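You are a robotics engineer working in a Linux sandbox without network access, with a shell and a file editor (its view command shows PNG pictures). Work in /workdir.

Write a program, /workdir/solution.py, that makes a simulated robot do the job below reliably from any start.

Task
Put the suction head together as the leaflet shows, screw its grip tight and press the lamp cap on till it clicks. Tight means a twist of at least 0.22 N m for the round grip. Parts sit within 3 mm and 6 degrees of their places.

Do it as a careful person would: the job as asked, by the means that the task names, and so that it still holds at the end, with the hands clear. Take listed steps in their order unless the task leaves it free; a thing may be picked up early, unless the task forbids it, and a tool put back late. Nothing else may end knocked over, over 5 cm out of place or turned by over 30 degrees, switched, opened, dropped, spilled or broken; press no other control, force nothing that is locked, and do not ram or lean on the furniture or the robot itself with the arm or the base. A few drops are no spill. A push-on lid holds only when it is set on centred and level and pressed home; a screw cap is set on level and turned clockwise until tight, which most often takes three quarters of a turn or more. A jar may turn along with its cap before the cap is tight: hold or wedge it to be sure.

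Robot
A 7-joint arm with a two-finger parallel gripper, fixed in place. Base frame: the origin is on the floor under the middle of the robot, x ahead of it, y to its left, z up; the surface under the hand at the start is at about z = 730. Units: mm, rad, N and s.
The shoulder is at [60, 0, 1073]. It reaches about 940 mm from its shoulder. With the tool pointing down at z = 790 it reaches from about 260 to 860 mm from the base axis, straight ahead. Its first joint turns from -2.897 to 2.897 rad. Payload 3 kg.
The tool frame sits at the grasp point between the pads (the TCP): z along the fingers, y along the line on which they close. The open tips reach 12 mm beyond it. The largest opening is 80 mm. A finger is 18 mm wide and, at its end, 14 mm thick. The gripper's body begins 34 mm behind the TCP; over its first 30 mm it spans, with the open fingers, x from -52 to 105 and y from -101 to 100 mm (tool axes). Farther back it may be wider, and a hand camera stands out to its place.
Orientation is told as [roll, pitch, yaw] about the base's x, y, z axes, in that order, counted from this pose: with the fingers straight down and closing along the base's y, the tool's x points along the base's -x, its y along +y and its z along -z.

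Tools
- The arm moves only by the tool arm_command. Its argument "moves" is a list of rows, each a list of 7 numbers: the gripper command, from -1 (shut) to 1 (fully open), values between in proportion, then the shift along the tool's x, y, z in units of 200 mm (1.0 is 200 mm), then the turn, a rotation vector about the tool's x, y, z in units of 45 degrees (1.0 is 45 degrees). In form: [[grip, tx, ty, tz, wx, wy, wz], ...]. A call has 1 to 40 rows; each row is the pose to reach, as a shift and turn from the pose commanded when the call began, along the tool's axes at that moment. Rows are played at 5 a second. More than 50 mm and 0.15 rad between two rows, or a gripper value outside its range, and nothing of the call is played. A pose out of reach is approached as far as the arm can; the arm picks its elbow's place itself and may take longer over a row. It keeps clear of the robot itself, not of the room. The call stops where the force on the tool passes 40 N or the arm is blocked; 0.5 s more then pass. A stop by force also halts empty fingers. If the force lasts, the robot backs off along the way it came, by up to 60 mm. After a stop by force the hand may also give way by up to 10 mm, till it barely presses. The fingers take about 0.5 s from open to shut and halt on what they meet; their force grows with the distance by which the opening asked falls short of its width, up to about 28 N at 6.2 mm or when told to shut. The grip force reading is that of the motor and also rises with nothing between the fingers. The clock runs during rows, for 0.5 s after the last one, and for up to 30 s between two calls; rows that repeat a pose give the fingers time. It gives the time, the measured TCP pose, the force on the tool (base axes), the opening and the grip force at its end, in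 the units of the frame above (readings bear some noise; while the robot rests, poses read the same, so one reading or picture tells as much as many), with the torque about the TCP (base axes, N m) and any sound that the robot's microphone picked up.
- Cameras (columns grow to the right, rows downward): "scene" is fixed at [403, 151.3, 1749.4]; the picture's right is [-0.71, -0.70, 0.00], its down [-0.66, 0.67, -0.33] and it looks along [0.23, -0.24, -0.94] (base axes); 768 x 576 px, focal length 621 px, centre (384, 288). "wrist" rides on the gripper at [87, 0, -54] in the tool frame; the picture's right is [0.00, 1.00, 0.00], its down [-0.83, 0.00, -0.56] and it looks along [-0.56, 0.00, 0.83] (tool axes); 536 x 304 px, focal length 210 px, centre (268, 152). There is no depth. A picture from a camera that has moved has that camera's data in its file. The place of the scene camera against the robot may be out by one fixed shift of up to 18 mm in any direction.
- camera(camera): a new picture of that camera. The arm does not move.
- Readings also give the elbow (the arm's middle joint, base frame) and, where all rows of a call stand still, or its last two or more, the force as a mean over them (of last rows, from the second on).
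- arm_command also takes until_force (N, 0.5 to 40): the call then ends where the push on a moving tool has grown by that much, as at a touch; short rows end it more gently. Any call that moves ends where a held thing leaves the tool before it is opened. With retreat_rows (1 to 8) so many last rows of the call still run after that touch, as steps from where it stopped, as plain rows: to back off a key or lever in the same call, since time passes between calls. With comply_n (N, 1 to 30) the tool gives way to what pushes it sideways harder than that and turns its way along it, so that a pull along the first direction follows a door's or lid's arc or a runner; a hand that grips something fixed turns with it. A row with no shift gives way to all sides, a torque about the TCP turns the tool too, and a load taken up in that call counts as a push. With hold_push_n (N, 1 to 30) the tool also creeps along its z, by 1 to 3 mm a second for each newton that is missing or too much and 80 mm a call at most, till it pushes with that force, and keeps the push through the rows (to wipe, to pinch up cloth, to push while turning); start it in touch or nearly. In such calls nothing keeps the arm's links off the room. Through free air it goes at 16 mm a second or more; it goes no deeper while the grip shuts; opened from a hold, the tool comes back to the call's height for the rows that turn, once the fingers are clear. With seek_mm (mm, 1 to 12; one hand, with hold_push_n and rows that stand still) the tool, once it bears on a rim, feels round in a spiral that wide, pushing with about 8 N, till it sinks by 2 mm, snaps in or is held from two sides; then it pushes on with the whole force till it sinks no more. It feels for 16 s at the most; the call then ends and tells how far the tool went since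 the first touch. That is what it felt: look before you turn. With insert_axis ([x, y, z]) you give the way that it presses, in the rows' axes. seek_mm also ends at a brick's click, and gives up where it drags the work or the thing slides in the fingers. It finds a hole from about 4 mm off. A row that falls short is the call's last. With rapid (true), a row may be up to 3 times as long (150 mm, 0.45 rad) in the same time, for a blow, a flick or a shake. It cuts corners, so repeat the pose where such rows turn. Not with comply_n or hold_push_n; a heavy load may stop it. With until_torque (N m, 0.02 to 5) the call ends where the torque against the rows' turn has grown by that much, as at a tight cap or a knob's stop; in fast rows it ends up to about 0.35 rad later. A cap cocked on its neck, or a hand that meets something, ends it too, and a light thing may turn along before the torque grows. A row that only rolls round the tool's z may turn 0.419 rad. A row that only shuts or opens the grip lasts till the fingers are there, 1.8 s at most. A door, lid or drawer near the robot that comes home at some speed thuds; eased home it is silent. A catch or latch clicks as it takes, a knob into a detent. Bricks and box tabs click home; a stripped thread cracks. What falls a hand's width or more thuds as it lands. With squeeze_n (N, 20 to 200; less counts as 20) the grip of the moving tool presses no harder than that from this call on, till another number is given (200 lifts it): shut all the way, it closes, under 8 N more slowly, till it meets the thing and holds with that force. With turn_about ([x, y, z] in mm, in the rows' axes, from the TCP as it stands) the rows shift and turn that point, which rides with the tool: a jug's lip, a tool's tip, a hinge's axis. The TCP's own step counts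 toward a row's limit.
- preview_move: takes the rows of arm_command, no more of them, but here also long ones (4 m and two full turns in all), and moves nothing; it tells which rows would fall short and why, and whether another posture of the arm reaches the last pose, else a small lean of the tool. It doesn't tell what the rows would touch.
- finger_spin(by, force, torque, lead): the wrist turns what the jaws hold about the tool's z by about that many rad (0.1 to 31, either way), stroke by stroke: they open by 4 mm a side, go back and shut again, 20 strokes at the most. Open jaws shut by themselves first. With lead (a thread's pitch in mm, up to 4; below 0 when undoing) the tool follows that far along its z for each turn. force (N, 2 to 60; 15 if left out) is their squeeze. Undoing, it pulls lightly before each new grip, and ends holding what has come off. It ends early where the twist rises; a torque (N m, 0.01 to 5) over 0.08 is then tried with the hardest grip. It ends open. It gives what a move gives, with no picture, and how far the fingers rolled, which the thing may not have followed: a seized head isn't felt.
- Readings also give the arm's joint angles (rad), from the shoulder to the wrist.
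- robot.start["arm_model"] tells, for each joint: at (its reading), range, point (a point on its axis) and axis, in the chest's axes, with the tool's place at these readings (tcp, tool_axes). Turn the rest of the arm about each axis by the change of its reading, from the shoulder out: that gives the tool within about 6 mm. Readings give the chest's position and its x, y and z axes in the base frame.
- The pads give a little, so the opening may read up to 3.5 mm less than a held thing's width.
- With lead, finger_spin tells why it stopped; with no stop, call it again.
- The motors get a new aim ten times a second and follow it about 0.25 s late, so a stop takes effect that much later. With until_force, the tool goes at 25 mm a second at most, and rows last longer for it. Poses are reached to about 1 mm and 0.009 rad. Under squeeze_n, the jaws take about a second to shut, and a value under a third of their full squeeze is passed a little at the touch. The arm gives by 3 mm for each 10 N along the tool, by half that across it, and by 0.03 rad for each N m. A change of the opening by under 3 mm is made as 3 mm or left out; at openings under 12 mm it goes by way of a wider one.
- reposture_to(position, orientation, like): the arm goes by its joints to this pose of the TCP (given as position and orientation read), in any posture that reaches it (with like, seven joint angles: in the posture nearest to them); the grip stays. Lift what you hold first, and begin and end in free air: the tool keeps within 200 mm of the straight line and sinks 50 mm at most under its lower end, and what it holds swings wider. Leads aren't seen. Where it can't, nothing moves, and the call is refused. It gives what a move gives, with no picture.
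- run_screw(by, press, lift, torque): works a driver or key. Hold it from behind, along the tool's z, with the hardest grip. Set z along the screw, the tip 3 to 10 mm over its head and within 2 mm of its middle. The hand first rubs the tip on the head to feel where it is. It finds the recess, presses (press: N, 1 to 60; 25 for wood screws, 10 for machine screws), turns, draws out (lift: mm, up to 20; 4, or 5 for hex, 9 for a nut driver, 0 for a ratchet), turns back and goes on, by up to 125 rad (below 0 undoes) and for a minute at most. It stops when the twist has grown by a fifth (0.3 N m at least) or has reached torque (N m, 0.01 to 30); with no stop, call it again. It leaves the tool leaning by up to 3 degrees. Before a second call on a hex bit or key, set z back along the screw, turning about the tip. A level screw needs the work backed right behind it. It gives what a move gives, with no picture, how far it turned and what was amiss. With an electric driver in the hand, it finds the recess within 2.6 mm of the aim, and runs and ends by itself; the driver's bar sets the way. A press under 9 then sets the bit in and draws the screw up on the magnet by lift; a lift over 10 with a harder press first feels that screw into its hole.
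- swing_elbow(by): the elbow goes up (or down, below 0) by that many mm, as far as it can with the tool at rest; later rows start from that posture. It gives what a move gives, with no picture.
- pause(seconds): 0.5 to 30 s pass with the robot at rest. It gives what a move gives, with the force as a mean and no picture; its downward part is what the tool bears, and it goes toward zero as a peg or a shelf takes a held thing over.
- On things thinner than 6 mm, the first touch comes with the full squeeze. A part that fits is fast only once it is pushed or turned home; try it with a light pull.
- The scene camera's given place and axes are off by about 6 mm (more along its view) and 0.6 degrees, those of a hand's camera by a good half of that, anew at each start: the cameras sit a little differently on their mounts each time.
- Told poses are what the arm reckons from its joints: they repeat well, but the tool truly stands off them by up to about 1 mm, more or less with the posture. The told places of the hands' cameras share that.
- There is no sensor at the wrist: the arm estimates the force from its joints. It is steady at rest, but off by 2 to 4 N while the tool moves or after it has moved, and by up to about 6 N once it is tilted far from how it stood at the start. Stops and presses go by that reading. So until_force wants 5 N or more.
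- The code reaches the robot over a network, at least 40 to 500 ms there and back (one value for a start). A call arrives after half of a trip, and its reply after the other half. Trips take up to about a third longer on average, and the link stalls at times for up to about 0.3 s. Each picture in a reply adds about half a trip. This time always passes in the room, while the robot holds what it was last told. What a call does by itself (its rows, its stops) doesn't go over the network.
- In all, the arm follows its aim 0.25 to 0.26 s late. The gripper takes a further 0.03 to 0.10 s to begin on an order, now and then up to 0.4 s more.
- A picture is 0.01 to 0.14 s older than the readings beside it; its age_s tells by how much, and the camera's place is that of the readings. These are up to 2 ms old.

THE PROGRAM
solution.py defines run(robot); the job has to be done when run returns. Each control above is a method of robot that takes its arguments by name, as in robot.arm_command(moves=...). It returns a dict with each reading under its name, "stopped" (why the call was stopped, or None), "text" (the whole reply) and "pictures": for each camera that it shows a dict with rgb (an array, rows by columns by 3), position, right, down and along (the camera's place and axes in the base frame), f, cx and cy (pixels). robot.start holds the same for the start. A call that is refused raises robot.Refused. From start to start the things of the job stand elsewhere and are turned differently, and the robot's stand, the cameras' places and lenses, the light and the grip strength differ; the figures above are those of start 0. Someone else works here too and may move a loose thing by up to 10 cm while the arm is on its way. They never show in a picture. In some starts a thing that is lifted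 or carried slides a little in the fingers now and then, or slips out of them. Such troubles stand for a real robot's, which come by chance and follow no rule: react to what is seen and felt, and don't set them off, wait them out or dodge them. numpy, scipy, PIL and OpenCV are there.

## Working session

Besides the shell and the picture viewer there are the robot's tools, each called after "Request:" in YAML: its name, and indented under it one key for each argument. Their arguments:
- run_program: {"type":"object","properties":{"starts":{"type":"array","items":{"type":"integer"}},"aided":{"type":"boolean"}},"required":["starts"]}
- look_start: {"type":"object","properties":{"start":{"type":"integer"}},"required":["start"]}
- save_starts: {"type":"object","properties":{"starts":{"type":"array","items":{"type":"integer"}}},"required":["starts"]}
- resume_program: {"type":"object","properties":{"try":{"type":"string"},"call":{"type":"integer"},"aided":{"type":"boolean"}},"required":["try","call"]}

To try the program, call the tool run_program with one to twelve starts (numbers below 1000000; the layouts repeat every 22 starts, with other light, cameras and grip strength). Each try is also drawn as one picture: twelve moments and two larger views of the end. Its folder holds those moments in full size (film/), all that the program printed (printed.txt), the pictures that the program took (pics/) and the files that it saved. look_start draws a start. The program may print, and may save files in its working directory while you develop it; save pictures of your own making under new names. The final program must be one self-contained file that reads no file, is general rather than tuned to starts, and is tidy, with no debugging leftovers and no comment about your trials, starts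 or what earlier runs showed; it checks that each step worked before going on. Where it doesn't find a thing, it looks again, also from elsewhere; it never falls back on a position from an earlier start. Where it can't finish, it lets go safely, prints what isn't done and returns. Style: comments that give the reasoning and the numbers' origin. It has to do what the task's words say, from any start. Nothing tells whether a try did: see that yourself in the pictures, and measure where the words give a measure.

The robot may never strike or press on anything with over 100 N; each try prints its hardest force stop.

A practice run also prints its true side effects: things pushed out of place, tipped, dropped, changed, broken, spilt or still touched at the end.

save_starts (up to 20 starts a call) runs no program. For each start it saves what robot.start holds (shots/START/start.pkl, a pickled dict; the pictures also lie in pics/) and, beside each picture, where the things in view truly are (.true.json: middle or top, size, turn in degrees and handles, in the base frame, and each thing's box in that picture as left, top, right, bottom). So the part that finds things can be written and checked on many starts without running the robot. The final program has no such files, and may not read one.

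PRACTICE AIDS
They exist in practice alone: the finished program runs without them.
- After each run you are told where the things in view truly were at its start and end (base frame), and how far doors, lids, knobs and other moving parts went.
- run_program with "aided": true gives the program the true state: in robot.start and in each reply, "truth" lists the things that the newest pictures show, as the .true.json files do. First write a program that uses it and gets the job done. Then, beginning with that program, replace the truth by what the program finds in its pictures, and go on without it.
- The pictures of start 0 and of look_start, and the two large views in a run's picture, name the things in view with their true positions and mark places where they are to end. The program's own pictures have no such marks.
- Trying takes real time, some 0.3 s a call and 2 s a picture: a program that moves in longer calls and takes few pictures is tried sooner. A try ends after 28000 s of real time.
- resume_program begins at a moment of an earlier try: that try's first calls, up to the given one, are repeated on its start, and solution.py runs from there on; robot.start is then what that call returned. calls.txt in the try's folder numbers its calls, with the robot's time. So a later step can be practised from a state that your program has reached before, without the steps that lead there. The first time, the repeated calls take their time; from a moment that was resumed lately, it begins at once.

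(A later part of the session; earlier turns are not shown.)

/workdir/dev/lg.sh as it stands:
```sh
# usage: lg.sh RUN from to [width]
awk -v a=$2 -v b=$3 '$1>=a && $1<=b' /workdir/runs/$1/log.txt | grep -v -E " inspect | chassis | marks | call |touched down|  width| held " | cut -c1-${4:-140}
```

Request:
run_program:
  starts: [56,57,58,59,60,61,62,63,64,65,45,46]

```text
start 56: the program ran to its end; ended at 2227 s after 1424 calls; force stops 0; side effects: none; picture: runs/023_start56/film.png
truly, at the start (base frame, mm): dust cup middle [539.0, 302.0, 759.0], turned -28.0 degrees; filter cartridge middle [684.0, 343.0, 765.0], turned -54.0 degrees; motor mount middle [584.0, 388.0, 752.0], turned 42.0 degrees; fan motor middle [873.0, 212.0, 745.0], turned 90.0 degrees; impeller middle [521.0, 394.0, 744.0], turned 4.0 degrees; battery cell middle [558.0, -84.0, 770.0], turned -167.0 degrees; battery cell middle [617.0, -197.0, 770.0], turned -2.0 degrees; battery cell middle [514.0, -77.0, 770.0], turned -69.0 degrees; battery cell middle [562.0, -332.0, 770.0], turned 21.0 degrees; battery cell middle [660.0, -382.0, 770.0], turned -90.0 degrees; contact bar middle [529.0, -208.0, 744.0], turned 149.0 degrees; end panel middle [752.0, 270.0, 780.0], turned -90.0 degrees; end panel middle [752.0, 210.0, 780.0], turned -90.0 degrees; head cover middle [765.0, -20.0, 775.0], turned -90.0 degrees; round grip middle [801.0, -174.0, 764.0], turned -171.0 degrees; lamp cap middle [582.0, -283.0, 744.0], turned 68.0 degrees
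truly, at the end (base frame, mm): dust cup middle [639.0, 87.0, 773.0], turned -36.0 degrees; filter cartridge middle [639.0, 88.0, 783.0], turned -88.0 degrees; motor mount middle [640.0, 41.0, 766.0], turned 90.0 degrees; impeller middle [639.0, 40.0, 800.0], turned 13.0 degrees; battery cell middle [250.0, 363.0, 739.0], turned -9.0 degrees; battery cell middle [640.0, -29.0, 784.0], turned 34.0 degrees; battery cell middle [640.0, -8.0, 784.0], turned -46.0 degrees; battery cell middle [640.0, -50.0, 784.0], turned 101.0 degrees; battery cell middle [640.0, -71.0, 784.0], turned 7.0 degrees; end panel middle [752.0, 270.0, 780.0], turned -90.0 degrees; end panel middle [752.0, 210.0, 780.0], turned -90.0 degrees; head cover middle [765.0, -20.0, 775.0], turned -90.0 degrees; round grip middle [801.0, -174.0, 764.0], turned -171.0 degrees; lamp cap middle [582.0, -283.0, 744.0], turned 68.0 degrees; suction head chassis middle [640.0, 0.0, 793.0], turned -90.0 degrees; suction head kit board middle [660.0, 0.0, 742.0], turned -90.0 degrees
Stopped: no cell is to be found. Not done: cell, bar, panel, panel, cover, grip, cap

start 57: the program ran to its end; ended at 1362 s after 849 calls; force stops 0; side effects: none; picture: runs/023_start57/film.png
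truly, at the start (base frame, mm): dust cup middle [519.0, 182.0, 759.0], turned -164.0 degrees; filter cartridge middle [704.0, 434.0, 765.0], turned 145.0 degrees; motor mount middle [529.0, 284.0, 752.0], turned -116.0 degrees; fan motor middle [788.0, 431.0, 766.0], turned -87.0 degrees; impeller middle [603.0, 408.0, 744.0], turned 6.0 degrees; battery cell middle [543.0, 8.0, 770.0], turned 92.0 degrees; battery cell middle [549.0, -79.0, 770.0], turned 177.0 degrees; battery cell middle [491.0, -54.0, 763.0], turned 35.0 degrees; battery cell middle [543.0, 52.0, 770.0], turned -50.0 degrees; battery cell middle [660.0, -282.0, 770.0], turned -90.0 degrees; contact bar middle [569.0, -145.0, 744.0], turned 169.0 degrees; end panel middle [752.0, 370.0, 780.0], turned -90.0 degrees; end panel middle [752.0, 310.0, 780.0], turned -90.0 degrees; head cover middle [770.0, 165.0, 775.0], turned 73.0 degrees; round grip middle [769.0, -113.0, 764.0], turned -168.0 degrees; lamp cap middle [635.0, -219.0, 744.0], turned 147.0 degrees
truly, at the end (base frame, mm): end panel middle [640.0, -18.0, 790.0], turned -90.0 degrees; end panel middle [640.0, 217.0, 790.0], turned -90.0 degrees; head cover middle [639.0, 100.0, 799.0], turned -90.0 degrees; round grip middle [640.0, 113.0, 856.0], turned -165.0 degrees; lamp cap middle [639.0, 25.0, 837.0], turned 175.0 degrees; suction head chassis middle [640.0, 100.0, 793.0], turned -90.0 degrees; suction head kit board middle [660.0, 100.0, 742.0], turned -90.0 degrees; suction head leaflet middle [943.0, 30.0, 863.0], turned -90.0 degrees

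start 58: the program ran to its end; ended at 1627 s after 898 calls; force stops 0; side effects: none; picture: runs/023_start58/film.png
truly, at the start (base frame, mm): dust cup middle [540.0, 183.0, 759.0], turned -16.0 degrees; filter cartridge middle [723.0, 308.0, 765.0], turned 74.0 degrees; motor mount middle [578.0, 317.0, 752.0], turned 175.0 degrees; fan motor middle [663.0, 261.0, 766.0], turned 163.0 degrees; impeller middle [534.0, 90.0, 744.0], turned -164.0 degrees; battery cell middle [467.0, -20.0, 739.0], turned 90.0 degrees; battery cell middle [467.0, -191.0, 739.0], turned -90.0 degrees; battery cell middle [534.0, -187.0, 770.0], turned 69.0 degrees; battery cell middle [506.0, -338.0, 770.0], turned 126.0 degrees; battery cell middle [660.0, -382.0, 770.0], turned -90.0 degrees; contact bar middle [581.0, -263.0, 744.0], turned 17.0 degrees; end panel middle [752.0, 270.0, 780.0], turned -90.0 degrees; end panel middle [752.0, 210.0, 780.0], turned -90.0 degrees; head cover middle [789.0, -27.0, 775.0], turned -84.0 degrees; round grip middle [726.0, -211.0, 764.0], turned -129.0 degrees; lamp cap middle [572.0, -328.0, 744.0], turned 80.0 degrees
truly, at the end (base frame, mm): end panel middle [638.0, -118.0, 790.0], turned -90.0 degrees; end panel middle [640.0, 118.0, 790.0], turned -91.0 degrees; head cover middle [639.0, 2.0, 799.0], turned -91.0 degrees; round grip middle [639.0, 13.0, 856.0], turned -117.0 degrees; lamp cap middle [638.0, -73.0, 837.0], turned 114.0 degrees; suction head chassis middle [639.0, 0.0, 793.0], turned -91.0 degrees; suction head kit board middle [660.0, 0.0, 742.0], turned -90.0 degrees; suction head leaflet middle [943.0, -70.0, 863.0], turned -90.0 degrees

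start 59: the program ran to its end; ended at 1435 s after 962 calls; force stops 0; side effects: none; picture: runs/023_start59/film.png
truly, at the start (base frame, mm): dust cup middle [486.0, 67.0, 756.0], turned 105.0 degrees; filter cartridge middle [757.0, 338.0, 765.0], turned 83.0 degrees; motor mount middle [549.0, 311.0, 752.0], turned -101.0 degrees; fan motor middle [628.0, 283.0, 766.0], turned -48.0 degrees; impeller middle [493.0, 231.0, 743.0], turned 44.0 degrees; battery cell middle [578.0, -336.0, 770.0], turned -96.0 degrees; battery cell middle [510.0, -364.0, 770.0], turned 144.0 degrees; battery cell middle [467.0, -215.0, 739.0], turned -89.0 degrees; battery cell middle [550.0, -208.0, 770.0], turned 6.0 degrees; battery cell middle [636.0, -382.0, 770.0], turned -39.0 degrees; contact bar middle [595.0, -240.0, 744.0], turned -90.0 degrees; end panel middle [752.0, 270.0, 780.0], turned -90.0 degrees; end panel middle [752.0, 210.0, 780.0], turned -90.0 degrees; head cover middle [765.0, -20.0, 775.0], turned -90.0 degrees; round grip middle [724.0, -228.0, 764.0], turned 51.0 degrees; lamp cap middle [556.0, -260.0, 744.0], turned -64.0 degrees
truly, at the end (base frame, mm): end panel middle [640.0, -118.0, 790.0], turned -90.0 degrees; end panel middle [640.0, 118.0, 790.0], turned -90.0 degrees; head cover middle [641.0, 1.0, 799.0], turned -90.0 degrees; round grip middle [640.0, 13.0, 856.0], turned 51.0 degrees; lamp cap middle [640.0, -74.0, 837.0], turned -30.0 degrees; suction head chassis middle [640.0, 0.0, 793.0], turned -90.0 degrees; suction head kit board middle [660.0, 0.0, 742.0], turned -90.0 degrees; suction head leaflet middle [941.0, -74.0, 863.0], turned -93.0 degrees

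start 60: the program ran to its end; ended at 1300 s after 883 calls; force stops 0; side effects: none; picture: runs/023_start60/film.png
truly, at the start (base frame, mm): dust cup middle [545.0, 310.0, 759.0], turned 89.0 degrees; filter cartridge middle [808.0, 394.0, 765.0], turned 45.0 degrees; motor mount middle [513.0, 372.0, 752.0], turned 27.0 degrees; fan motor middle [671.0, 263.0, 766.0], turned 67.0 degrees; impeller middle [596.0, 374.0, 744.0], turned 82.0 degrees; battery cell middle [519.0, -263.0, 770.0], turned -45.0 degrees; battery cell middle [580.0, -123.0, 770.0], turned 42.0 degrees; battery cell middle [507.0, -181.0, 770.0], turned -34.0 degrees; battery cell middle [518.0, -309.0, 770.0], turned 30.0 degrees; battery cell middle [631.0, -402.0, 739.0], turned -180.0 degrees; contact bar middle [534.0, -19.0, 744.0], turned -79.0 degrees; end panel middle [752.0, 320.0, 780.0], turned -90.0 degrees; end panel middle [752.0, 260.0, 780.0], turned -90.0 degrees; head cover middle [765.0, 30.0, 775.0], turned -90.0 degrees; round grip middle [733.0, -181.0, 764.0], turned 56.0 degrees; lamp cap middle [560.0, -247.0, 744.0], turned 7.0 degrees
truly, at the end (base frame, mm): end panel middle [641.0, -68.0, 790.0], turned -90.0 degrees; end panel middle [641.0, 168.0, 790.0], turned -90.0 degrees; head cover middle [640.0, 51.0, 799.0], turned -90.0 degrees; round grip middle [640.0, 63.0, 856.0], turned 56.0 degrees; lamp cap middle [641.0, -24.0, 837.0], turned 36.0 degrees; suction head chassis middle [640.0, 50.0, 793.0], turned -90.0 degrees; suction head kit board middle [660.0, 50.0, 742.0], turned -90.0 degrees; suction head leaflet middle [949.0, -78.0, 863.0], turned -91.0 degrees

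start 61: the program ran to its end; ended at 1264 s after 763 calls; force stops 0; side effects: none; picture: runs/023_start61/film.png
truly, at the start (base frame, mm): dust cup middle [210.0, 548.0, 756.0], turned 172.0 degrees; filter cartridge middle [426.0, 800.0, 765.0], turned -5.0 degrees; motor mount middle [209.0, 689.0, 752.0], turned -52.0 degrees; fan motor middle [345.0, 660.0, 766.0], turned -144.0 degrees; impeller middle [338.0, 481.0, 744.0], turned 93.0 degrees; battery cell middle [637.0, 183.0, 770.0], turned 161.0 degrees; battery cell middle [579.0, 214.0, 770.0], turned 128.0 degrees; battery cell middle [667.0, 112.0, 770.0], turned -124.0 degrees; battery cell middle [716.0, 179.0, 770.0], turned 149.0 degrees; battery cell middle [816.0, 69.0, 763.0], turned 97.0 degrees; contact bar middle [661.0, 251.0, 744.0], turned -45.0 degrees; end panel middle [412.0, 723.0, 780.0], turned -45.0 degrees; end panel middle [454.0, 680.0, 780.0], turned -45.0 degrees; head cover middle [626.0, 527.0, 775.0], turned -45.0 degrees; round grip middle [817.0, 397.0, 764.0], turned -127.0 degrees; lamp cap middle [507.0, 312.0, 744.0], turned 80.0 degrees
truly, at the end (base frame, mm): end panel middle [607.0, 369.0, 790.0], turned -45.0 degrees; end panel middle [440.0, 535.0, 790.0], turned -45.0 degrees; head cover middle [523.0, 453.0, 799.0], turned -45.0 degrees; round grip middle [514.0, 462.0, 856.0], turned -83.0 degrees; lamp cap middle [576.0, 400.0, 837.0], turned 130.0 degrees; suction head chassis middle [523.0, 453.0, 793.0], turned -45.0 degrees; suction head kit board middle [537.0, 467.0, 742.0], turned -45.0 degrees; suction head leaflet middle [787.0, 617.0, 863.0], turned -45.0 degrees

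start 62: the program ran to its end; ended at 1375 s after 931 calls; force stops 0; side effects: none; picture: runs/023_start62/film.png
truly, at the start (base frame, mm): dust cup middle [589.0, 176.0, 759.0], turned -116.0 degrees; filter cartridge middle [741.0, 436.0, 765.0], turned -149.0 degrees; motor mount middle [589.0, 481.0, 752.0], turned -50.0 degrees; fan motor middle [849.0, 410.0, 766.0], turned 157.0 degrees; impeller middle [575.0, 245.0, 744.0], turned 45.0 degrees; battery cell middle [640.0, -229.0, 770.0], turned -17.0 degrees; battery cell middle [606.0, -187.0, 770.0], turned -144.0 degrees; battery cell middle [510.0, -101.0, 739.0], turned -90.0 degrees; battery cell middle [581.0, -242.0, 770.0], turned 133.0 degrees; battery cell middle [675.0, -276.0, 770.0], turned 67.0 degrees; contact bar middle [645.0, -140.0, 744.0], turned -90.0 degrees; end panel middle [802.0, 370.0, 780.0], turned -90.0 degrees; end panel middle [802.0, 310.0, 780.0], turned -90.0 degrees; head cover middle [819.0, 136.0, 775.0], turned 82.0 degrees; round grip middle [849.0, -48.0, 764.0], turned -138.0 degrees; lamp cap middle [560.0, -35.0, 744.0], turned 56.0 degrees
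truly, at the end (base frame, mm): end panel middle [690.0, 218.0, 790.0], turned 90.0 degrees; end panel middle [690.0, -18.0, 790.0], turned -90.0 degrees; head cover middle [690.0, 101.0, 799.0], turned -90.0 degrees; round grip middle [690.0, 113.0, 856.0], turned -146.0 degrees; lamp cap middle [690.0, 26.0, 837.0], turned 83.0 degrees; suction head chassis middle [690.0, 100.0, 793.0], turned -90.0 degrees; suction head kit board middle [710.0, 100.0, 742.0], turned -90.0 degrees; suction head leaflet middle [993.0, 30.0, 863.0], turned -90.0 degrees

start 63: the program ran to its end; ended at 1609 s after 897 calls; force stops 0; side effects: none; picture: runs/023_start63/film.png
truly, at the start (base frame, mm): dust cup middle [518.0, 229.0, 759.0], turned -132.0 degrees; filter cartridge middle [657.0, 202.0, 765.0], turned 145.0 degrees; motor mount middle [600.0, 348.0, 752.0], turned 22.0 degrees; fan motor middle [761.0, 275.0, 766.0], turned -77.0 degrees; impeller middle [559.0, 137.0, 744.0], turned -70.0 degrees; battery cell middle [565.0, -378.0, 770.0], turned -161.0 degrees; battery cell middle [467.0, -167.0, 739.0], turned 89.0 degrees; battery cell middle [536.0, -149.0, 770.0], turned -129.0 degrees; battery cell middle [558.0, -278.0, 770.0], turned 16.0 degrees; battery cell middle [746.0, -537.0, 763.0], turned -67.0 degrees; contact bar middle [519.0, -335.0, 744.0], turned -177.0 degrees; end panel middle [752.0, 220.0, 780.0], turned -90.0 degrees; end panel middle [752.0, 160.0, 780.0], turned -90.0 degrees; head cover middle [781.0, -1.0, 775.0], turned -101.0 degrees; round grip middle [797.0, -205.0, 764.0], turned 92.0 degrees; lamp cap middle [517.0, -292.0, 744.0], turned -114.0 degrees
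truly, at the end (base frame, mm): end panel middle [640.0, -168.0, 790.0], turned -90.0 degrees; end panel middle [640.0, 68.0, 790.0], turned -90.0 degrees; head cover middle [640.0, -49.0, 799.0], turned -90.0 degrees; round grip middle [640.0, -37.0, 856.0], turned 87.0 degrees; lamp cap middle [641.0, -124.0, 837.0], turned -89.0 degrees; suction head chassis middle [640.0, -50.0, 793.0], turned -90.0 degrees; suction head kit board middle [660.0, -50.0, 742.0], turned -90.0 degrees; suction head leaflet middle [943.0, -120.0, 863.0], turned -90.0 degrees

start 64: the program ran to its end; ended at 1683 s after 1096 calls; force stops 0; side effects: none; picture: runs/023_start64/film.png
truly, at the start (base frame, mm): dust cup middle [596.0, 236.0, 759.0], turned 112.0 degrees; filter cartridge middle [737.0, 366.0, 765.0], turned 144.0 degrees; motor mount middle [567.0, 383.0, 752.0], turned 153.0 degrees; fan motor middle [865.0, 371.0, 745.0], turned -93.0 degrees; impeller middle [494.0, 184.0, 743.0], turned -126.0 degrees; battery cell middle [503.0, -144.0, 770.0], turned 166.0 degrees; battery cell middle [542.0, -101.0, 770.0], turned 25.0 degrees; battery cell middle [535.0, -243.0, 770.0], turned -125.0 degrees; battery cell middle [536.0, -19.0, 770.0], turned -110.0 degrees; battery cell middle [626.0, -351.0, 770.0], turned 136.0 degrees; contact bar middle [594.0, -237.0, 744.0], turned -89.0 degrees; end panel middle [752.0, 320.0, 780.0], turned -90.0 degrees; end panel middle [752.0, 260.0, 780.0], turned -90.0 degrees; head cover middle [765.0, 30.0, 775.0], turned -90.0 degrees; round grip middle [696.0, -195.0, 764.0], turned -120.0 degrees; lamp cap middle [524.0, 15.0, 744.0], turned 11.0 degrees
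truly, at the end (base frame, mm): end panel middle [640.0, -68.0, 790.0], turned -90.0 degrees; end panel middle [640.0, 168.0, 790.0], turned -90.0 degrees; head cover middle [640.0, 51.0, 799.0], turned -90.0 degrees; round grip middle [640.0, 63.0, 856.0], turned -123.0 degrees; lamp cap middle [640.0, -24.0, 837.0], turned 56.0 degrees; suction head chassis middle [640.0, 50.0, 793.0], turned -90.0 degrees; suction head kit board middle [660.0, 50.0, 742.0], turned -90.0 degrees; suction head leaflet middle [950.0, -56.0, 863.0], turned -90.0 degrees

start 65: the program ran to its end; ended at 952 s after 610 calls; force stops 7, the hardest at 40 N; side effects: none; picture: runs/023_start65/film.png
truly, at the start (base frame, mm): dust cup middle [614.0, 288.0, 759.0], turned -134.0 degrees; filter cartridge middle [755.0, 314.0, 765.0], turned -132.0 degrees; motor mount middle [583.0, 354.0, 752.0], turned -93.0 degrees; fan motor middle [698.0, 355.0, 766.0], turned -72.0 degrees; impeller middle [520.0, 330.0, 744.0], turned -129.0 degrees; battery cell middle [528.0, -347.0, 770.0], turned -149.0 degrees; battery cell middle [553.0, -65.0, 770.0], turned -42.0 degrees; battery cell middle [459.0, 0.0, 739.0], turned -88.0 degrees; battery cell middle [588.0, -276.0, 770.0], turned 128.0 degrees; battery cell middle [666.0, -489.0, 763.0], turned 95.0 degrees; contact bar middle [526.0, -190.0, 744.0], turned 112.0 degrees; end panel middle [752.0, 270.0, 780.0], turned -90.0 degrees; end panel middle [752.0, 210.0, 780.0], turned -90.0 degrees; head cover middle [765.0, -20.0, 775.0], turned -90.0 degrees; round grip middle [745.0, -220.0, 764.0], turned -90.0 degrees; lamp cap middle [481.0, -269.0, 738.0], turned -94.0 degrees
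truly, at the end (base frame, mm): dust cup middle [640.0, 88.0, 773.0], turned -146.0 degrees; filter cartridge middle [640.0, 89.0, 783.0], turned -141.0 degrees; motor mount middle [640.0, 41.0, 766.0], turned -90.0 degrees; impeller middle [640.0, 40.0, 800.0], turned -119.0 degrees; battery cell middle [640.0, -8.0, 784.0], turned -62.0 degrees; battery cell middle [553.0, -65.0, 770.0], turned -42.0 degrees; battery cell middle [609.0, 314.0, 747.0], turned 21.0 degrees; battery cell middle [588.0, -276.0, 770.0], turned 128.0 degrees; battery cell middle [640.0, -29.0, 784.0], turned 177.0 degrees; contact bar middle [526.0, -190.0, 744.0], turned 112.0 degrees; end panel middle [752.0, 266.0, 781.0], turned -90.0 degrees; end panel middle [752.0, 210.0, 780.0], turned -90.0 degrees; head cover middle [765.0, -20.0, 775.0], turned -90.0 degrees; round grip middle [602.0, 237.0, 764.0], turned -44.0 degrees; lamp cap middle [481.0, -269.0, 738.0], turned -94.0 degrees; suction head chassis middle [640.0, 0.0, 793.0], turned -90.0 degrees
Stopped: stopped in row 4: the force on the tool passed its limit at 40 N (the readings are from after the stop); the commanded pose is now the measured one. Not done: cell, cell, cell, bar, panel, panel, cover, grip, cap

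start 45: the program ran to its end; ended at 1295 s after 854 calls; force stops 0; side effects: none; picture: runs/023_start45/film.png
truly, at the start (base frame, mm): dust cup middle [512.0, 264.0, 759.0], turned -64.0 degrees; filter cartridge middle [670.0, 331.0, 765.0], turned -10.0 degrees; motor mount middle [519.0, 127.0, 752.0], turned -29.0 degrees; fan motor middle [861.0, 249.0, 745.0], turned 89.0 degrees; impeller middle [597.0, 201.0, 744.0], turned -59.0 degrees; battery cell middle [414.0, -317.0, 763.0], turned -71.0 degrees; battery cell middle [548.0, -337.0, 770.0], turned -95.0 degrees; battery cell middle [527.0, -26.0, 770.0], turned 164.0 degrees; battery cell middle [625.0, -336.0, 770.0], turned 162.0 degrees; battery cell middle [526.0, -466.0, 763.0], turned 98.0 degrees; contact bar middle [531.0, -238.0, 744.0], turned -164.0 degrees; end panel middle [752.0, 270.0, 780.0], turned -90.0 degrees; end panel middle [752.0, 210.0, 780.0], turned -90.0 degrees; head cover middle [765.0, -20.0, 775.0], turned -90.0 degrees; round grip middle [759.0, -179.0, 764.0], turned 18.0 degrees; lamp cap middle [582.0, -320.0, 744.0], turned 140.0 degrees
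truly, at the end (base frame, mm): end panel middle [640.0, -118.0, 790.0], turned -90.0 degrees; end panel middle [639.0, 118.0, 790.0], turned -90.0 degrees; head cover middle [640.0, 0.0, 799.0], turned -90.0 degrees; round grip middle [639.0, 13.0, 856.0], turned 15.0 degrees; lamp cap middle [639.0, -75.0, 837.0], turned 171.0 degrees; suction head chassis middle [639.0, 0.0, 793.0], turned -90.0 degrees; suction head kit board middle [660.0, 0.0, 742.0], turned -90.0 degrees; suction head leaflet middle [947.0, -9.0, 863.0], turned -91.0 degrees

start 46: the program ran to its end; ended at 990 s after 691 calls; force stops 0; side effects: none; picture: runs/023_start46/film.png
truly, at the start (base frame, mm): dust cup middle [607.0, 323.0, 759.0], turned 39.0 degrees; filter cartridge middle [817.0, 214.0, 765.0], turned -94.0 degrees; motor mount middle [523.0, 5.0, 752.0], turned -175.0 degrees; fan motor middle [682.0, 227.0, 766.0], turned -25.0 degrees; impeller middle [524.0, 210.0, 744.0], turned -5.0 degrees; battery cell middle [636.0, -234.0, 770.0], turned -172.0 degrees; battery cell middle [535.0, -181.0, 770.0], turned -45.0 degrees; battery cell middle [587.0, -403.0, 770.0], turned -180.0 degrees; battery cell middle [630.0, -384.0, 770.0], turned 135.0 degrees; battery cell middle [635.0, -455.0, 770.0], turned -2.0 degrees; contact bar middle [551.0, -274.0, 744.0], turned -45.0 degrees; end panel middle [752.0, 220.0, 780.0], turned -90.0 degrees; end panel middle [752.0, 160.0, 780.0], turned -90.0 degrees; head cover middle [795.0, -99.0, 775.0], turned 89.0 degrees; round grip middle [714.0, -240.0, 764.0], turned -10.0 degrees; lamp cap middle [492.0, -187.0, 736.0], turned -170.0 degrees
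truly, at the end (base frame, mm): end panel middle [640.0, -168.0, 790.0], turned -90.0 degrees; end panel middle [639.0, 68.0, 790.0], turned -90.0 degrees; head cover middle [640.0, -49.0, 799.0], turned -90.0 degrees; round grip middle [639.0, -37.0, 856.0], turned 2.0 degrees; lamp cap middle [640.0, -124.0, 837.0], turned -120.0 degrees; suction head chassis middle [639.0, -50.0, 793.0], turned -90.0 degrees; suction head kit board middle [660.0, -50.0, 742.0], turned -90.0 degrees; suction head leaflet middle [945.0, -125.0, 863.0], turned -90.0 degrees
```

```bash
cd /workdir; for d in runs/023_*; do echo "== $(basename $d): $(tail -1 $d/log.txt)"; grep -E "TROUBLE|CRASH|Error|SLID|STOP|gone|SEEK|blockers| drag " $d/log.txt | grep -v "STOP.*left the tool" | cut -c1-120 | head -24; done
```

```text
== 023_start45: 1295 END real 2516.14 todo 0
== 023_start46: 990 END real 1964.04 todo 0
230   held [0.2,-0.02,0.01]r[0.0,0.1,0.0] 0.32 slid [-1.39,0.0,2.59]r[0.0,-0.3,-0.0] 0.74 0.05 SLID
== 023_start56: 2227 END real 3808.99 todo 7
572   held [-0.16,0.0,-0.01]r[0.0,0.0,0.0] 0.41 slid [-2.94,0.0,4.01]r[-0.0,-5.9,0.0] 0.75 0.06 SLID
610 TROUBLE cell stopped in row 19: the held thing left the tool; the commanded pose is
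1570 TROUBLE cell no cell is to be found
1700 TROUBLE cell no cell is to be found
1828 TROUBLE cell no cell is to be found
1957 TROUBLE cell no cell is to be found
2086 TROUBLE cell no cell is to be found
2215 TROUBLE cell no cell is to be found
== 023_start57: 1362 END real 2766.85 todo 0
214  blockers motor@[789.5,431.1,765.4]/0 panel@[749.1,371.8,780.5]/0
1340   lowered left 0.18 off [-0.47,-2.89] [-0.1,-4.3,2.5] SEEK
== 023_start58: 1627 END real 3261.83 todo 0
321   held [-0.04,0.06,0.0]r[-0.0,-0.0,-0.0] 0.17 slid [-0.16,0.0,2.47]r[0.0,-0.2,-0.0] 0.73 0.29 SLID
1134   held [0.26,0.0,0.02]r[0.0,-0.0,0.0] 0.32 slid [-0.34,0.0,4.32]r[0.0,-0.1,-0.0] 0.68 0.05 SLID
1197   lowered left -0.66 off [-1.12,0.76] [0.8,-1.3,0.6] SEEK
== 023_start59: 1435 END real 2803.55 todo 0
567   held [-0.47,-0.04,-0.02]r[0.0,-0.0,0.0] 0.42 slid [-0.07,0.0,-0.83]r[0.0,0.3,0.0] 0.70 -0.04 SLID
659 TROUBLE cell stopped in row 4: the held thing left the tool; the commanded pose is 
800 TROUBLE cell stopped in row 7: the held thing left the tool; the commanded pose is 
1416   lowered left -0.38 off [0.3,-0.19] [0.2,1.3,0.2] SEEK
== 023_start60: 1300 END real 2668.34 todo 0
1058   lowered left 4.81 off [-0.67,-0.02] [-1.9,-0.7,0.9] SEEK
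1212   held [-0.41,0.0,-0.02]r[0.0,-0.0,0.0] 0.28 slid [1.15,0.0,-1.9]r[-0.0,0.2,0.0] 0.54 0.11 SLID
1280   lowered left 0.02 off [-1.14,-0.71] [0.7,-1.2,1.3] SEEK
== 023_start61: 1264 END real 2334.54 todo 0
1240   lowered left -0.41 off [0.32,-0.58] [-1.6,-0.4,-0.1] SEEK
== 023_start62: 1375 END real 2640.53 todo 0
197  blockers motor@[848.1,410.7,764.8]/0 panel@[801.9,310.4,780.6]/0 panel@[802.2,370.6,780.3]/0
262  blockers motor@[847.7,410.6,765.2]/0 panel@[802.2,370.6,780.3]/0
814   held [-0.04,-0.04,-0.01]r[0.0,-0.0,-0.0] 0.37 slid [-0.66,0.0,1.07]r[0.0,-4.4,-0.0] 0.69 0.00 SLID
== 023_start63: 1609 END real 2953.01 todo 0
285 TROUBLE motor the motor does not sit in the jaws as it should
537   held [0.47,0.04,0.03]r[-0.0,-0.0,0.0] 0.52 slid [0.39,0.0,-0.21]r[-0.0,-1.2,-0.0] 0.62 0.00 SLID
== 023_start64: 1683 END real 3358.20 todo 0
202  blockers motor@[863.1,372.7,744.6]/90 panel@[750.8,321.1,780.2]/0 filter@[736.2,366.9,764.9]/0
261  blockers motor@[863.0,372.9,744.3]/90 filter@[736.2,366.9,764.9]/0
464 TROUBLE motor stopped in row 14: the held thing left the tool; the commanded pose is
591 TROUBLE motor stopped in row 13: the held thing left the tool; the commanded pose is
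678 TROUBLE motor stopped in row 5: the held thing left the tool; the commanded pose is 
854   held [0.61,-0.0,0.01]r[0.0,0.0,-0.0] 0.42 slid [2.13,0.0,-1.23]r[0.0,-0.5,-0.0] 0.72 0.01 SLID
== 023_start65: 952 END real 1873.86 todo 9
458   lowered left 36.12 off [-0.57,3.46] [-0.7,1.1,6.9] SEEK
463   held [-0.62,0.03,-0.04]r[-0.0,-0.0,-0.0] 0.46 slid [-4.99,0.0,0.81]r[-0.0,-3.3,0.0] 0.62 -0.01 SLID
491   lowered left 35.37 off [1.54,-0.7] [4.3,1.0,6.8] SEEK
496   held [-0.05,0.0,0.01]r[0.0,0.0,-0.0] 0.35 slid [2.07,0.0,0.08]r[0.0,2.8,0.0] 0.64 -0.01 SLID
524   lowered left 34.68 off [-2.99,3.07] [-1.1,0.9,6.6] SEEK
526 TROUBLE filter the filter does not go in
897    STOP stops so far: 1,the hardest at 40 N | stopped in row 19: the force on the tool passed its limit at 40 N (the
897 TROUBLE cell stopped in row 19: the force on the tool passed its limit at 40 N (the
910    STOP stops so far: 2,the hardest at 40 N | stopped in row 10: the force on the tool passed its limit at 40 N (the
910 TROUBLE cell stopped in row 10: the force on the tool passed its limit at 40 N (the
916    STOP stops so far: 3,the hardest at 40 N | stopped in row 4: the force on the tool passed its limit at 40 N (the 
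916 TROUBLE cell stopped in row 4: the force on the tool passed its limit at 40 N (the 
923    STOP stops so far: 4,the hardest at 40 N | stopped in row 4: the force on the tool passed its limit at 40 N (the 
923 TROUBLE cell stopped in row 4: the force on the tool passed its limit at 40 N (the 
931    STOP stops so far: 5,the hardest at 40 N | stopped in row 8: the force on the tool passed its limit at 40 N (the 
931 TROUBLE cell stopped in row 8: the force on the tool passed its limit at 40 N (the 
938    STOP stops so far: 6,the hardest at 40 N | stopped in row 4: the force on the tool passed its limit at 40 N (the 
938 TROUBLE cell stopped in row 4: the force on the tool passed its limit at 40 N (the 
945    STOP stops so far: 7,the hardest at 40 N | stopped in row 8: the force on the tool passed its limit at 40 N (the 
```

```bash
cd /workdir; sh dev/lg.sh 023_start65 400 960 170 | cut -c1-170 | grep -v "STOP" | head -90; grep STOP runs/023_start65/log.txt | sed 's/stops so far.*measured one//' | cut -c1-150 | head -4
```

```text
402   find  filter@[662.0,-291.4,754.4]/90 377.78 0.37
402   find aloft filter@[658.0,-257.6,746.0]/94 438.98 0.42
402   find aloft filter@[657.4,-297.1,747.8]/95 438.42 0.40
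402   find aloft filter@[746.6,-220.0,762.4]/4 311.99 0.66
402  grasp filter@[746.6,-220.0,762.4]/4 pitch 0 at [0.0,0.0,55.5] w 35 53 yaw 22 tilt 4 gap 7.63 strain 0.45
411   before grip [-0.95,0.28,0.13] 0.65
425  seating yaw 47.86 short 0 gap 5.57
441   lowered left 37.02 off [-0.26,0.95] [2.3,-1.2,0.7] 
458   lowered left 36.12 off [-0.57,3.46] [-0.7,1.1,6.9] SEEK
474   lowered left 35.25 off [-0.36,-0.67] [3.6,-0.4,4.1] 
491   lowered left 35.37 off [1.54,-0.7] [4.3,1.0,6.8] SEEK
507   lowered left 35.79 off [-1.33,0.35] [2.2,0.1,2.2] 
524   lowered left 34.68 off [-2.99,3.07] [-1.1,0.9,6.6] SEEK
526 TROUBLE filter the filter does not go in
526 STEP filter -87.00 shaken
528  put down filter@[603.2,241.0,764.7]/0 yaw 60.00 tilt 0.48
554 STEP filter -87.00 
566   find  filter@[602.7,240.8,764.4]/173 2716.24 0.56
566   find aloft filter@[755.7,311.5,764.7]/0 1257.30 0.69
578   find  filter@[754.7,313.8,765.2]/0 2453.24 0.75
578  grasp filter@[754.7,313.8,765.2]/0 pitch 0 at [0.0,0.0,55.5] w 35 53 yaw 53 tilt 0 gap 15 strain 0.70
585   before grip [0.14,0.6,0.04] 0.76
599  seating yaw 44.07 short 0 gap 4.58
613   lowered left 1.17 off [-0.38,0.42] [1.4,0.6,1.3] 
617   seated [0.38,0.64,0.89] 0.26 0.78
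617 STEP impeller -41.00 
630   find  impeller@[519.8,329.9,744.5]/0 2467.62 0.80
630  grasp impeller@[519.8,329.9,744.5]/0 pitch 0 at [0.0,0.0,13.5] w 40 58 yaw 79 tilt 0 gap 10.36 strain 0.71
638   before grip [-0.07,-0.24,0.45] 0.85
648  seating yaw 89.00 short 0 gap 3.66
665   lowered left 0.56 off [0.95,0.52] [1.5,-0.9,1.6] 
669   seated [-0.0,-0.81,0.58] 0.20 0.89
669 STEP cell 8.00 
684   find  cell@[553.1,-64.4,769.9]/180 1985.95 0.59
684   find aloft cell@[553.5,-64.0,769.8]/179 1946.84 0.61
684  grasp cell@[553.1,-64.4,769.9]/180 pitch 128 at [3.2,0.2,20.5] w 18 36 yaw -77 tilt 53 gap 15 strain 0.44
702   before grip [0.06,1.05,-0.03] 0.35
715   find  cell@[527.8,-346.5,770.0]/0 2172.93 0.56
715   find aloft cell@[527.5,-346.3,770.0]/1 1233.89 0.57
715  grasp cell@[527.8,-346.5,770.0]/0 pitch 8 at [0.0,0.0,53.7] w 18 36 yaw 3 tilt 8 gap 15 strain 0.78
726   before grip [0.51,0.07,-0.24] 0.55
739  seating yaw 89.13 short 0 gap 2.67
754   lowered left -0.38 off [-0.4,0.53] [2.6,-0.5,3.8] 
758   seated [0.92,0.26,0.41] 1.33 0.70
758 STEP cell 29.00 
774   find  cell@[666.0,-488.9,762.5]/0 1601.50 0.55
774   find aloft cell@[666.2,-488.8,762.7]/1 802.82 0.57
774  grasp cell@[666.0,-488.9,762.5]/0 pitch 0 at [0.0,0.0,57.8] w 18 36 yaw -2 tilt 0 gap 15 strain 0.80
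780   before grip [0.09,0.13,-0.2] 0.64
792  seating yaw 79.98 short 0 gap 5.78
806   lowered left -0.01 off [0.31,0.7] [-0.8,-1.8,2.9] 
810   seated [-1.17,1.22,0.08] 1.60 0.70
810 STEP cell 50.00 
828   find  cell@[458.8,-0.0,738.7]/90 1945.18 0.59
828   find aloft cell@[460.0,0.0,739.9]/91 1934.68 0.63
828  grasp cell@[458.8,-0.0,738.7]/90 pitch 105 at [-8.7,0.0,51.3] w 18 36 yaw 1 tilt 15 gap 15 strain 0.64
848   before grip [0.02,-0.02,0.12] 0.71
860  put down cell@[603.5,261.0,746.1]/90 yaw 90.00 tilt 15.14
897 TROUBLE cell stopped in row 19: the force on the tool passed its limit at 40 N (the
897 STEP cell 50.00 shaken
900   unwind [0.07,0.5,0.44,1.92,-0.55,0.96,-0.73]
904    reposture [0.42,0.25,-0.0,1.93,0.0,0.96,-0.78]
904  put down cell@[603.5,261.0,746.1]/90 yaw 60.00 tilt 15.14
910 TROUBLE cell stopped in row 10: the force on the tool passed its limit at 40 N (the
910 STEP cell 50.00 shaken
912  put down cell@[603.5,261.0,746.1]/90 yaw 60.00 tilt 15.14
916 TROUBLE cell stopped in row 4: the force on the tool passed its limit at 40 N (the 
916 STEP cell 50.00 shaken
919  put down cell@[603.5,261.0,746.1]/90 yaw 60.00 tilt 15.14
923 TROUBLE cell stopped in row 4: the force on the tool passed its limit at 40 N (the 
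923 STEP cell 50.00 shaken
926  put down cell@[603.5,261.0,746.1]/90 yaw 60.00 tilt 15.14
931 TROUBLE cell stopped in row 8: the force on the tool passed its limit at 40 N (the 
931 STEP cell 50.00 shaken
933  put down cell@[603.5,261.0,746.1]/90 yaw 60.00 tilt 15.14
938 TROUBLE cell stopped in row 4: the force on the tool passed its limit at 40 N (the 
940  put down cell@[603.5,261.0,746.1]/90 yaw 60.00 tilt 15.14
952 END real 1873.86 todo 9
897    STOP  [603.8,242.1,805.3] [1.8,0.7,5.6]
910    STOP  [594.0,244.2,805.5] [3.3,0.3,2.7]
916    STOP  [594.4,244.5,805.4] [2.0,-0.1,4.4]
923    STOP  [594.7,245.0,805.4] [2.2,-0.1,4.0]
```

```bash
cd /workdir; sh dev/lg.sh 023_start65 0 402 120 | grep -v -E "seated|lowered|seating|before grip" | head -70; ls runs/023_start65/*.jpg | head -40 | xargs -n1 basename | tr '\n' ' '; cat dev/ov.py; cat src/25_colours.py
```

```text
0 board [656.85,9.3] [315.38,828.62] 0.36
57 leaflet [67.41,205.41,-8.0]r[0.0,-0.0,-0.9] 0.41
57   find  cover@[764.0,-21.2,775.4]/0 42658.32 0.55
57   find  panel@[741.2,217.8,779.9]/0 7959.95 0.28
57   find  panel@[766.6,257.8,766.4]/90 6839.69 0.37
57   find  panel@[754.8,209.4,779.8]/0 3559.60 0.53
57   find  cup@[617.4,288.7,758.6]/0 5801.09 0.49
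57   find  mount@[587.5,355.0,751.3]/0 2403.36 0.50
57   find  impeller@[522.2,330.5,743.7]/0 1486.18 0.60
57   find  bar@[522.4,-189.3,742.9]/0 3028.13 0.62
57   find  cell@[461.0,1.0,738.3]/90 4189.47 0.43
57   find  cell@[551.6,-63.3,770.0]/0 1752.21 0.55
57   find  cell@[583.4,-276.7,768.7]/180 1471.72 0.50
57   find  cell@[523.8,-346.2,771.2]/5 783.45 0.59
57   find  cell@[663.6,-488.7,761.6]/0 236.75 0.69
57   find  cap@[478.1,-266.5,736.0]/180 497.10 0.48
57   find  grip@[742.1,-221.7,762.3]/0 3573.95 0.55
57   find  motor@[753.9,311.9,764.7]/180 1088.38 0.38
117   find  filter@[743.1,-219.8,764.3]/180 34.44 0.48
117   find aloft filter@[743.4,-220.9,761.9]/3 71.59 0.47
117   find aloft filter@[657.2,-232.7,749.1]/91 57.06 0.27
117 STEP mount -41.00 
126   unwind [0.32,-0.3,-0.84,2.58,-0.13,1.01,0.51]
133    reposture [-0.45,0.25,-0.02,1.93,0.0,0.96,-0.78]
146   find  mount@[583.1,354.0,751.6]/0 3896.99 0.84
146  grasp mount@[583.1,354.0,751.6]/0 pitch 8 at [0.0,0.0,32.5] w 38 56 yaw 75 tilt 8 gap 13.70 strain 0.28
203 STEP cup -87.00 
216   find  cup@[614.0,288.0,758.4]/0 6427.16 0.68
216  grasp cup@[614.0,288.0,758.4]/0 pitch 0 at [0.0,0.0,36.5] w 42 60 yaw 63 tilt 0 gap 15 strain 0.48
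249 STEP motor -41.00 
262   find  motor@[754.1,313.7,769.0]/171 3011.17 0.39
262   find aloft motor@[753.3,315.6,770.7]/171 3405.55 0.41
262   find aloft motor@[730.7,231.3,812.7]/10 489.98 0.24
262  grasp motor@[754.1,313.7,769.0]/171 pitch 120 at [6.2,4.7,18.0] w 30 48 yaw 155 tilt 53 gap 7.83 strain 0.80
294   find  motor@[753.7,312.3,765.0]/180 2689.06 0.34
294   find  motor@[698.4,356.0,765.3]/0 1476.94 0.49
294   find aloft motor@[750.5,310.8,772.5]/159 3009.05 0.33
294   find aloft motor@[738.7,237.5,769.9]/29 339.89 0.25
306   find  motor@[757.8,312.4,764.9]/180 4680.80 0.41
306   find aloft motor@[747.1,309.3,774.6]/155 5372.14 0.36
306   find aloft motor@[697.7,354.8,765.2]/1 1738.08 0.51
306   unwind [0.02,0.98,0.68,1.33,-0.65,1.05,-1.88]
315    reposture [0.49,0.25,0.01,1.93,-0.01,0.95,-0.78]
325   find  motor@[756.5,315.0,765.4]/180 2829.58 0.34
325   find  motor@[698.2,355.3,765.4]/0 875.31 0.57
325   find aloft motor@[760.8,313.1,773.3]/156 3276.05 0.34
325   find aloft motor@[771.6,226.0,832.8]/17 485.57 0.27
337   find  motor@[756.2,312.1,764.8]/180 4016.18 0.39
337   find aloft motor@[748.0,304.2,766.9]/88 4382.61 0.34
337   find aloft motor@[697.8,354.0,764.9]/0 1668.96 0.57
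337  grasp motor@[697.8,354.0,764.9]/0 pitch 8 at [0.0,0.0,40.5] w 30 48 yaw 59 tilt 8 gap 15 strain 0.66
388 STEP filter -87.00 
402   find  filter@[662.0,-291.4,754.4]/90 377.78 0.37
402   find aloft filter@[658.0,-257.6,746.0]/94 438.98 0.42
402   find aloft filter@[657.4,-297.1,747.8]/95 438.42 0.40
402   find aloft filter@[746.6,-220.0,762.4]/4 311.99 0.66
402  grasp filter@[746.6,-220.0,762.4]/4 pitch 0 at [0.0,0.0,55.5] w 35 53 yaw 22 tilt 4 gap 7.63 strain 0.45
o001_review_mount.jpg o002_review_mount.jpg o003_above_mount.jpg o004_held_mount.jpg o005_hover_mount.jpg o006_hover_mount.jpg o007_seated_mount.jpg o008_review_cup.jpg o009_review_cup.jpg o010_above_cup.jpg o011_held_cup.jpg o012_hover_cup.jpg o013_hover_cup.jpg o014_seated_cup.jpg o015_review_motor.jpg o016_review_motor.jpg o017_above_motor.jpg o018_review_motor.jpg o019_review_motor.jpg o020_review_motor.jpg o021_review_motor.jpg o022_review_motor.jpg o023_review_motor.jpg o024_review_motor.jpg o025_review_motor.jpg o026_above_motor.jpg o027_held_motor.jpg o028_hover_motor.jpg o029_hover_motor.jpg o030_seated_motor.jpg o031_review_filter.jpg o032_review_filter.jpg o033_above_filter.jpg o034_held_filter.jpg o035_hover_filter.jpg o036_hover_filter.jpg o037_held_filter.jpg o038_hover_filter.jpg o039_hover_filter.jpg o040_held_filter.jpg # usage: ov.py RUN n1 n2 ...  [c=x0,y0,x1,y1] [n=cols] [s=scale]
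import sys,glob,cv2,numpy as np
run=sys.argv[1]; run=run if '/' in run else glob.glob(f'/workdir/runs/{run}')[0]
crop=None; nc=2; sc=1; ims=[]
for a in sys.argv[2:]:
    if a.startswith('c='): crop=[int(v) for v in a[2:].split(',')]
    elif a.startswith('n='): nc=int(a[2:])
    elif a.startswith('s='): sc=float(a[2:])
for a in sys.argv[2:]:
    if '=' in a: continue
    for f in sorted(glob.glob(f'{run}/o{int(a):03d}_*.jpg') if a.isdigit() else glob.glob(f'{run}/o*{a}*.jpg')):
        im=cv2.imread(f)
        if crop: im=im[crop[1]:crop[3],crop[0]:crop[2]].copy()
        im=cv2.resize(im,None,fx=sc,fy=sc,interpolation=cv2.INTER_AREA if sc<1 else cv2.INTER_CUBIC)
        cv2.putText(im,f.split('/')[-1][:-4],(4,16),0,.5,(255,255,0),1); ims.append(im)
while len(ims)%nc: ims.append(ims[0]*0)
cv2.imwrite('/workdir/pics/v.png',np.vstack([np.hstack(ims[i:i+nc]) for i in range(0,len(ims),nc)]))


# ----------------------------------------------------------------------------------------------
# Colours. Pictures are first scaled so that the board reads BOARD_RGB, which takes out the
# camera's cast. A colour is then one or more spans of ln(G/R), ln(B/G) and ln(brightness).
# ----------------------------------------------------------------------------------------------

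BOARD_RGB = np.array([62.0, 84.0, 90.0])
ANY = (-9, 9)
NEUTRAL = (-0.09, 0.14), (-0.15, 0.1)
COLOURS = dict(
    white=[(*NEUTRAL, (3.7, 9))],
    grey=[(*NEUTRAL, (3.8, 9))],
    dark=[(*NEUTRAL, (0, 4.35))],
    ribs=[(*NEUTRAL, (0, 4.7))],
    metal=[(*NEUTRAL, ANY)],
    red=[((-9, -0.42), (-0.28, 0.2), ANY)],
    blue=[((0.25, 9), (0.19, 9), ANY)],
    yellow=[((-0.26, 0.1), (-9, -0.52), ANY)],
    orange=[((-0.8, -0.28), (-9, -0.5), ANY)],
    # Glossy parts also mirror the wood under them, and they go pale in the lamp's glare.
    green=[((0.53, 9), (-9, -0.1), ANY), ((0.1, 9), (-9, -0.31), ANY), ((0.1, 9), (-9, -0.06), (4.7, 9))],
    copper=[((-0.8, -0.32), (-0.8, -0.2), ANY), ((-0.8, -0.1), (-0.9, -0.4), (5.0, 9))],
    board=[((0.16, 0.42), (-0.06, 0.18), ANY)],
    table=[((-0.3, -0.08), (-0.46, -0.2), ANY), ((0.3, 0.55), (-0.34, -0.14), ANY)])    # wood, mat
COLOUR = {name: index for index, name in enumerate(COLOURS)}
GREYS = slice(0, 5)
SOFTNESS = 0.05, 0.05, 0.2                      # about twice the grain of each measure


def colour_scores(image):
    """For each colour and pixel: from 1, well inside the colour's spans, to -1, well outside."""
    image = np.maximum(image, 0) + 5            # the 5 calms the grain of dark pixels
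    logs = np.log(image)
    measures = logs[..., 1] - logs[..., 0], logs[..., 2] - logs[..., 1], np.log(image.mean(-1))

    def depth_in(spans):
        return np.min([np.minimum(m - low, high - m) / soft
                       for m, (low, high), soft in zip(measures, spans, SOFTNESS)], 0)

    scores = np.array([np.max([depth_in(spans) for spans in choices], 0)
                       for choices in COLOURS.values()], np.float32).clip(-1, 1)
    scores[COLOUR['metal']] = scores[COLOUR['metal']].clip(-0.3, 1)     # it mirrors anything
    return scores
```

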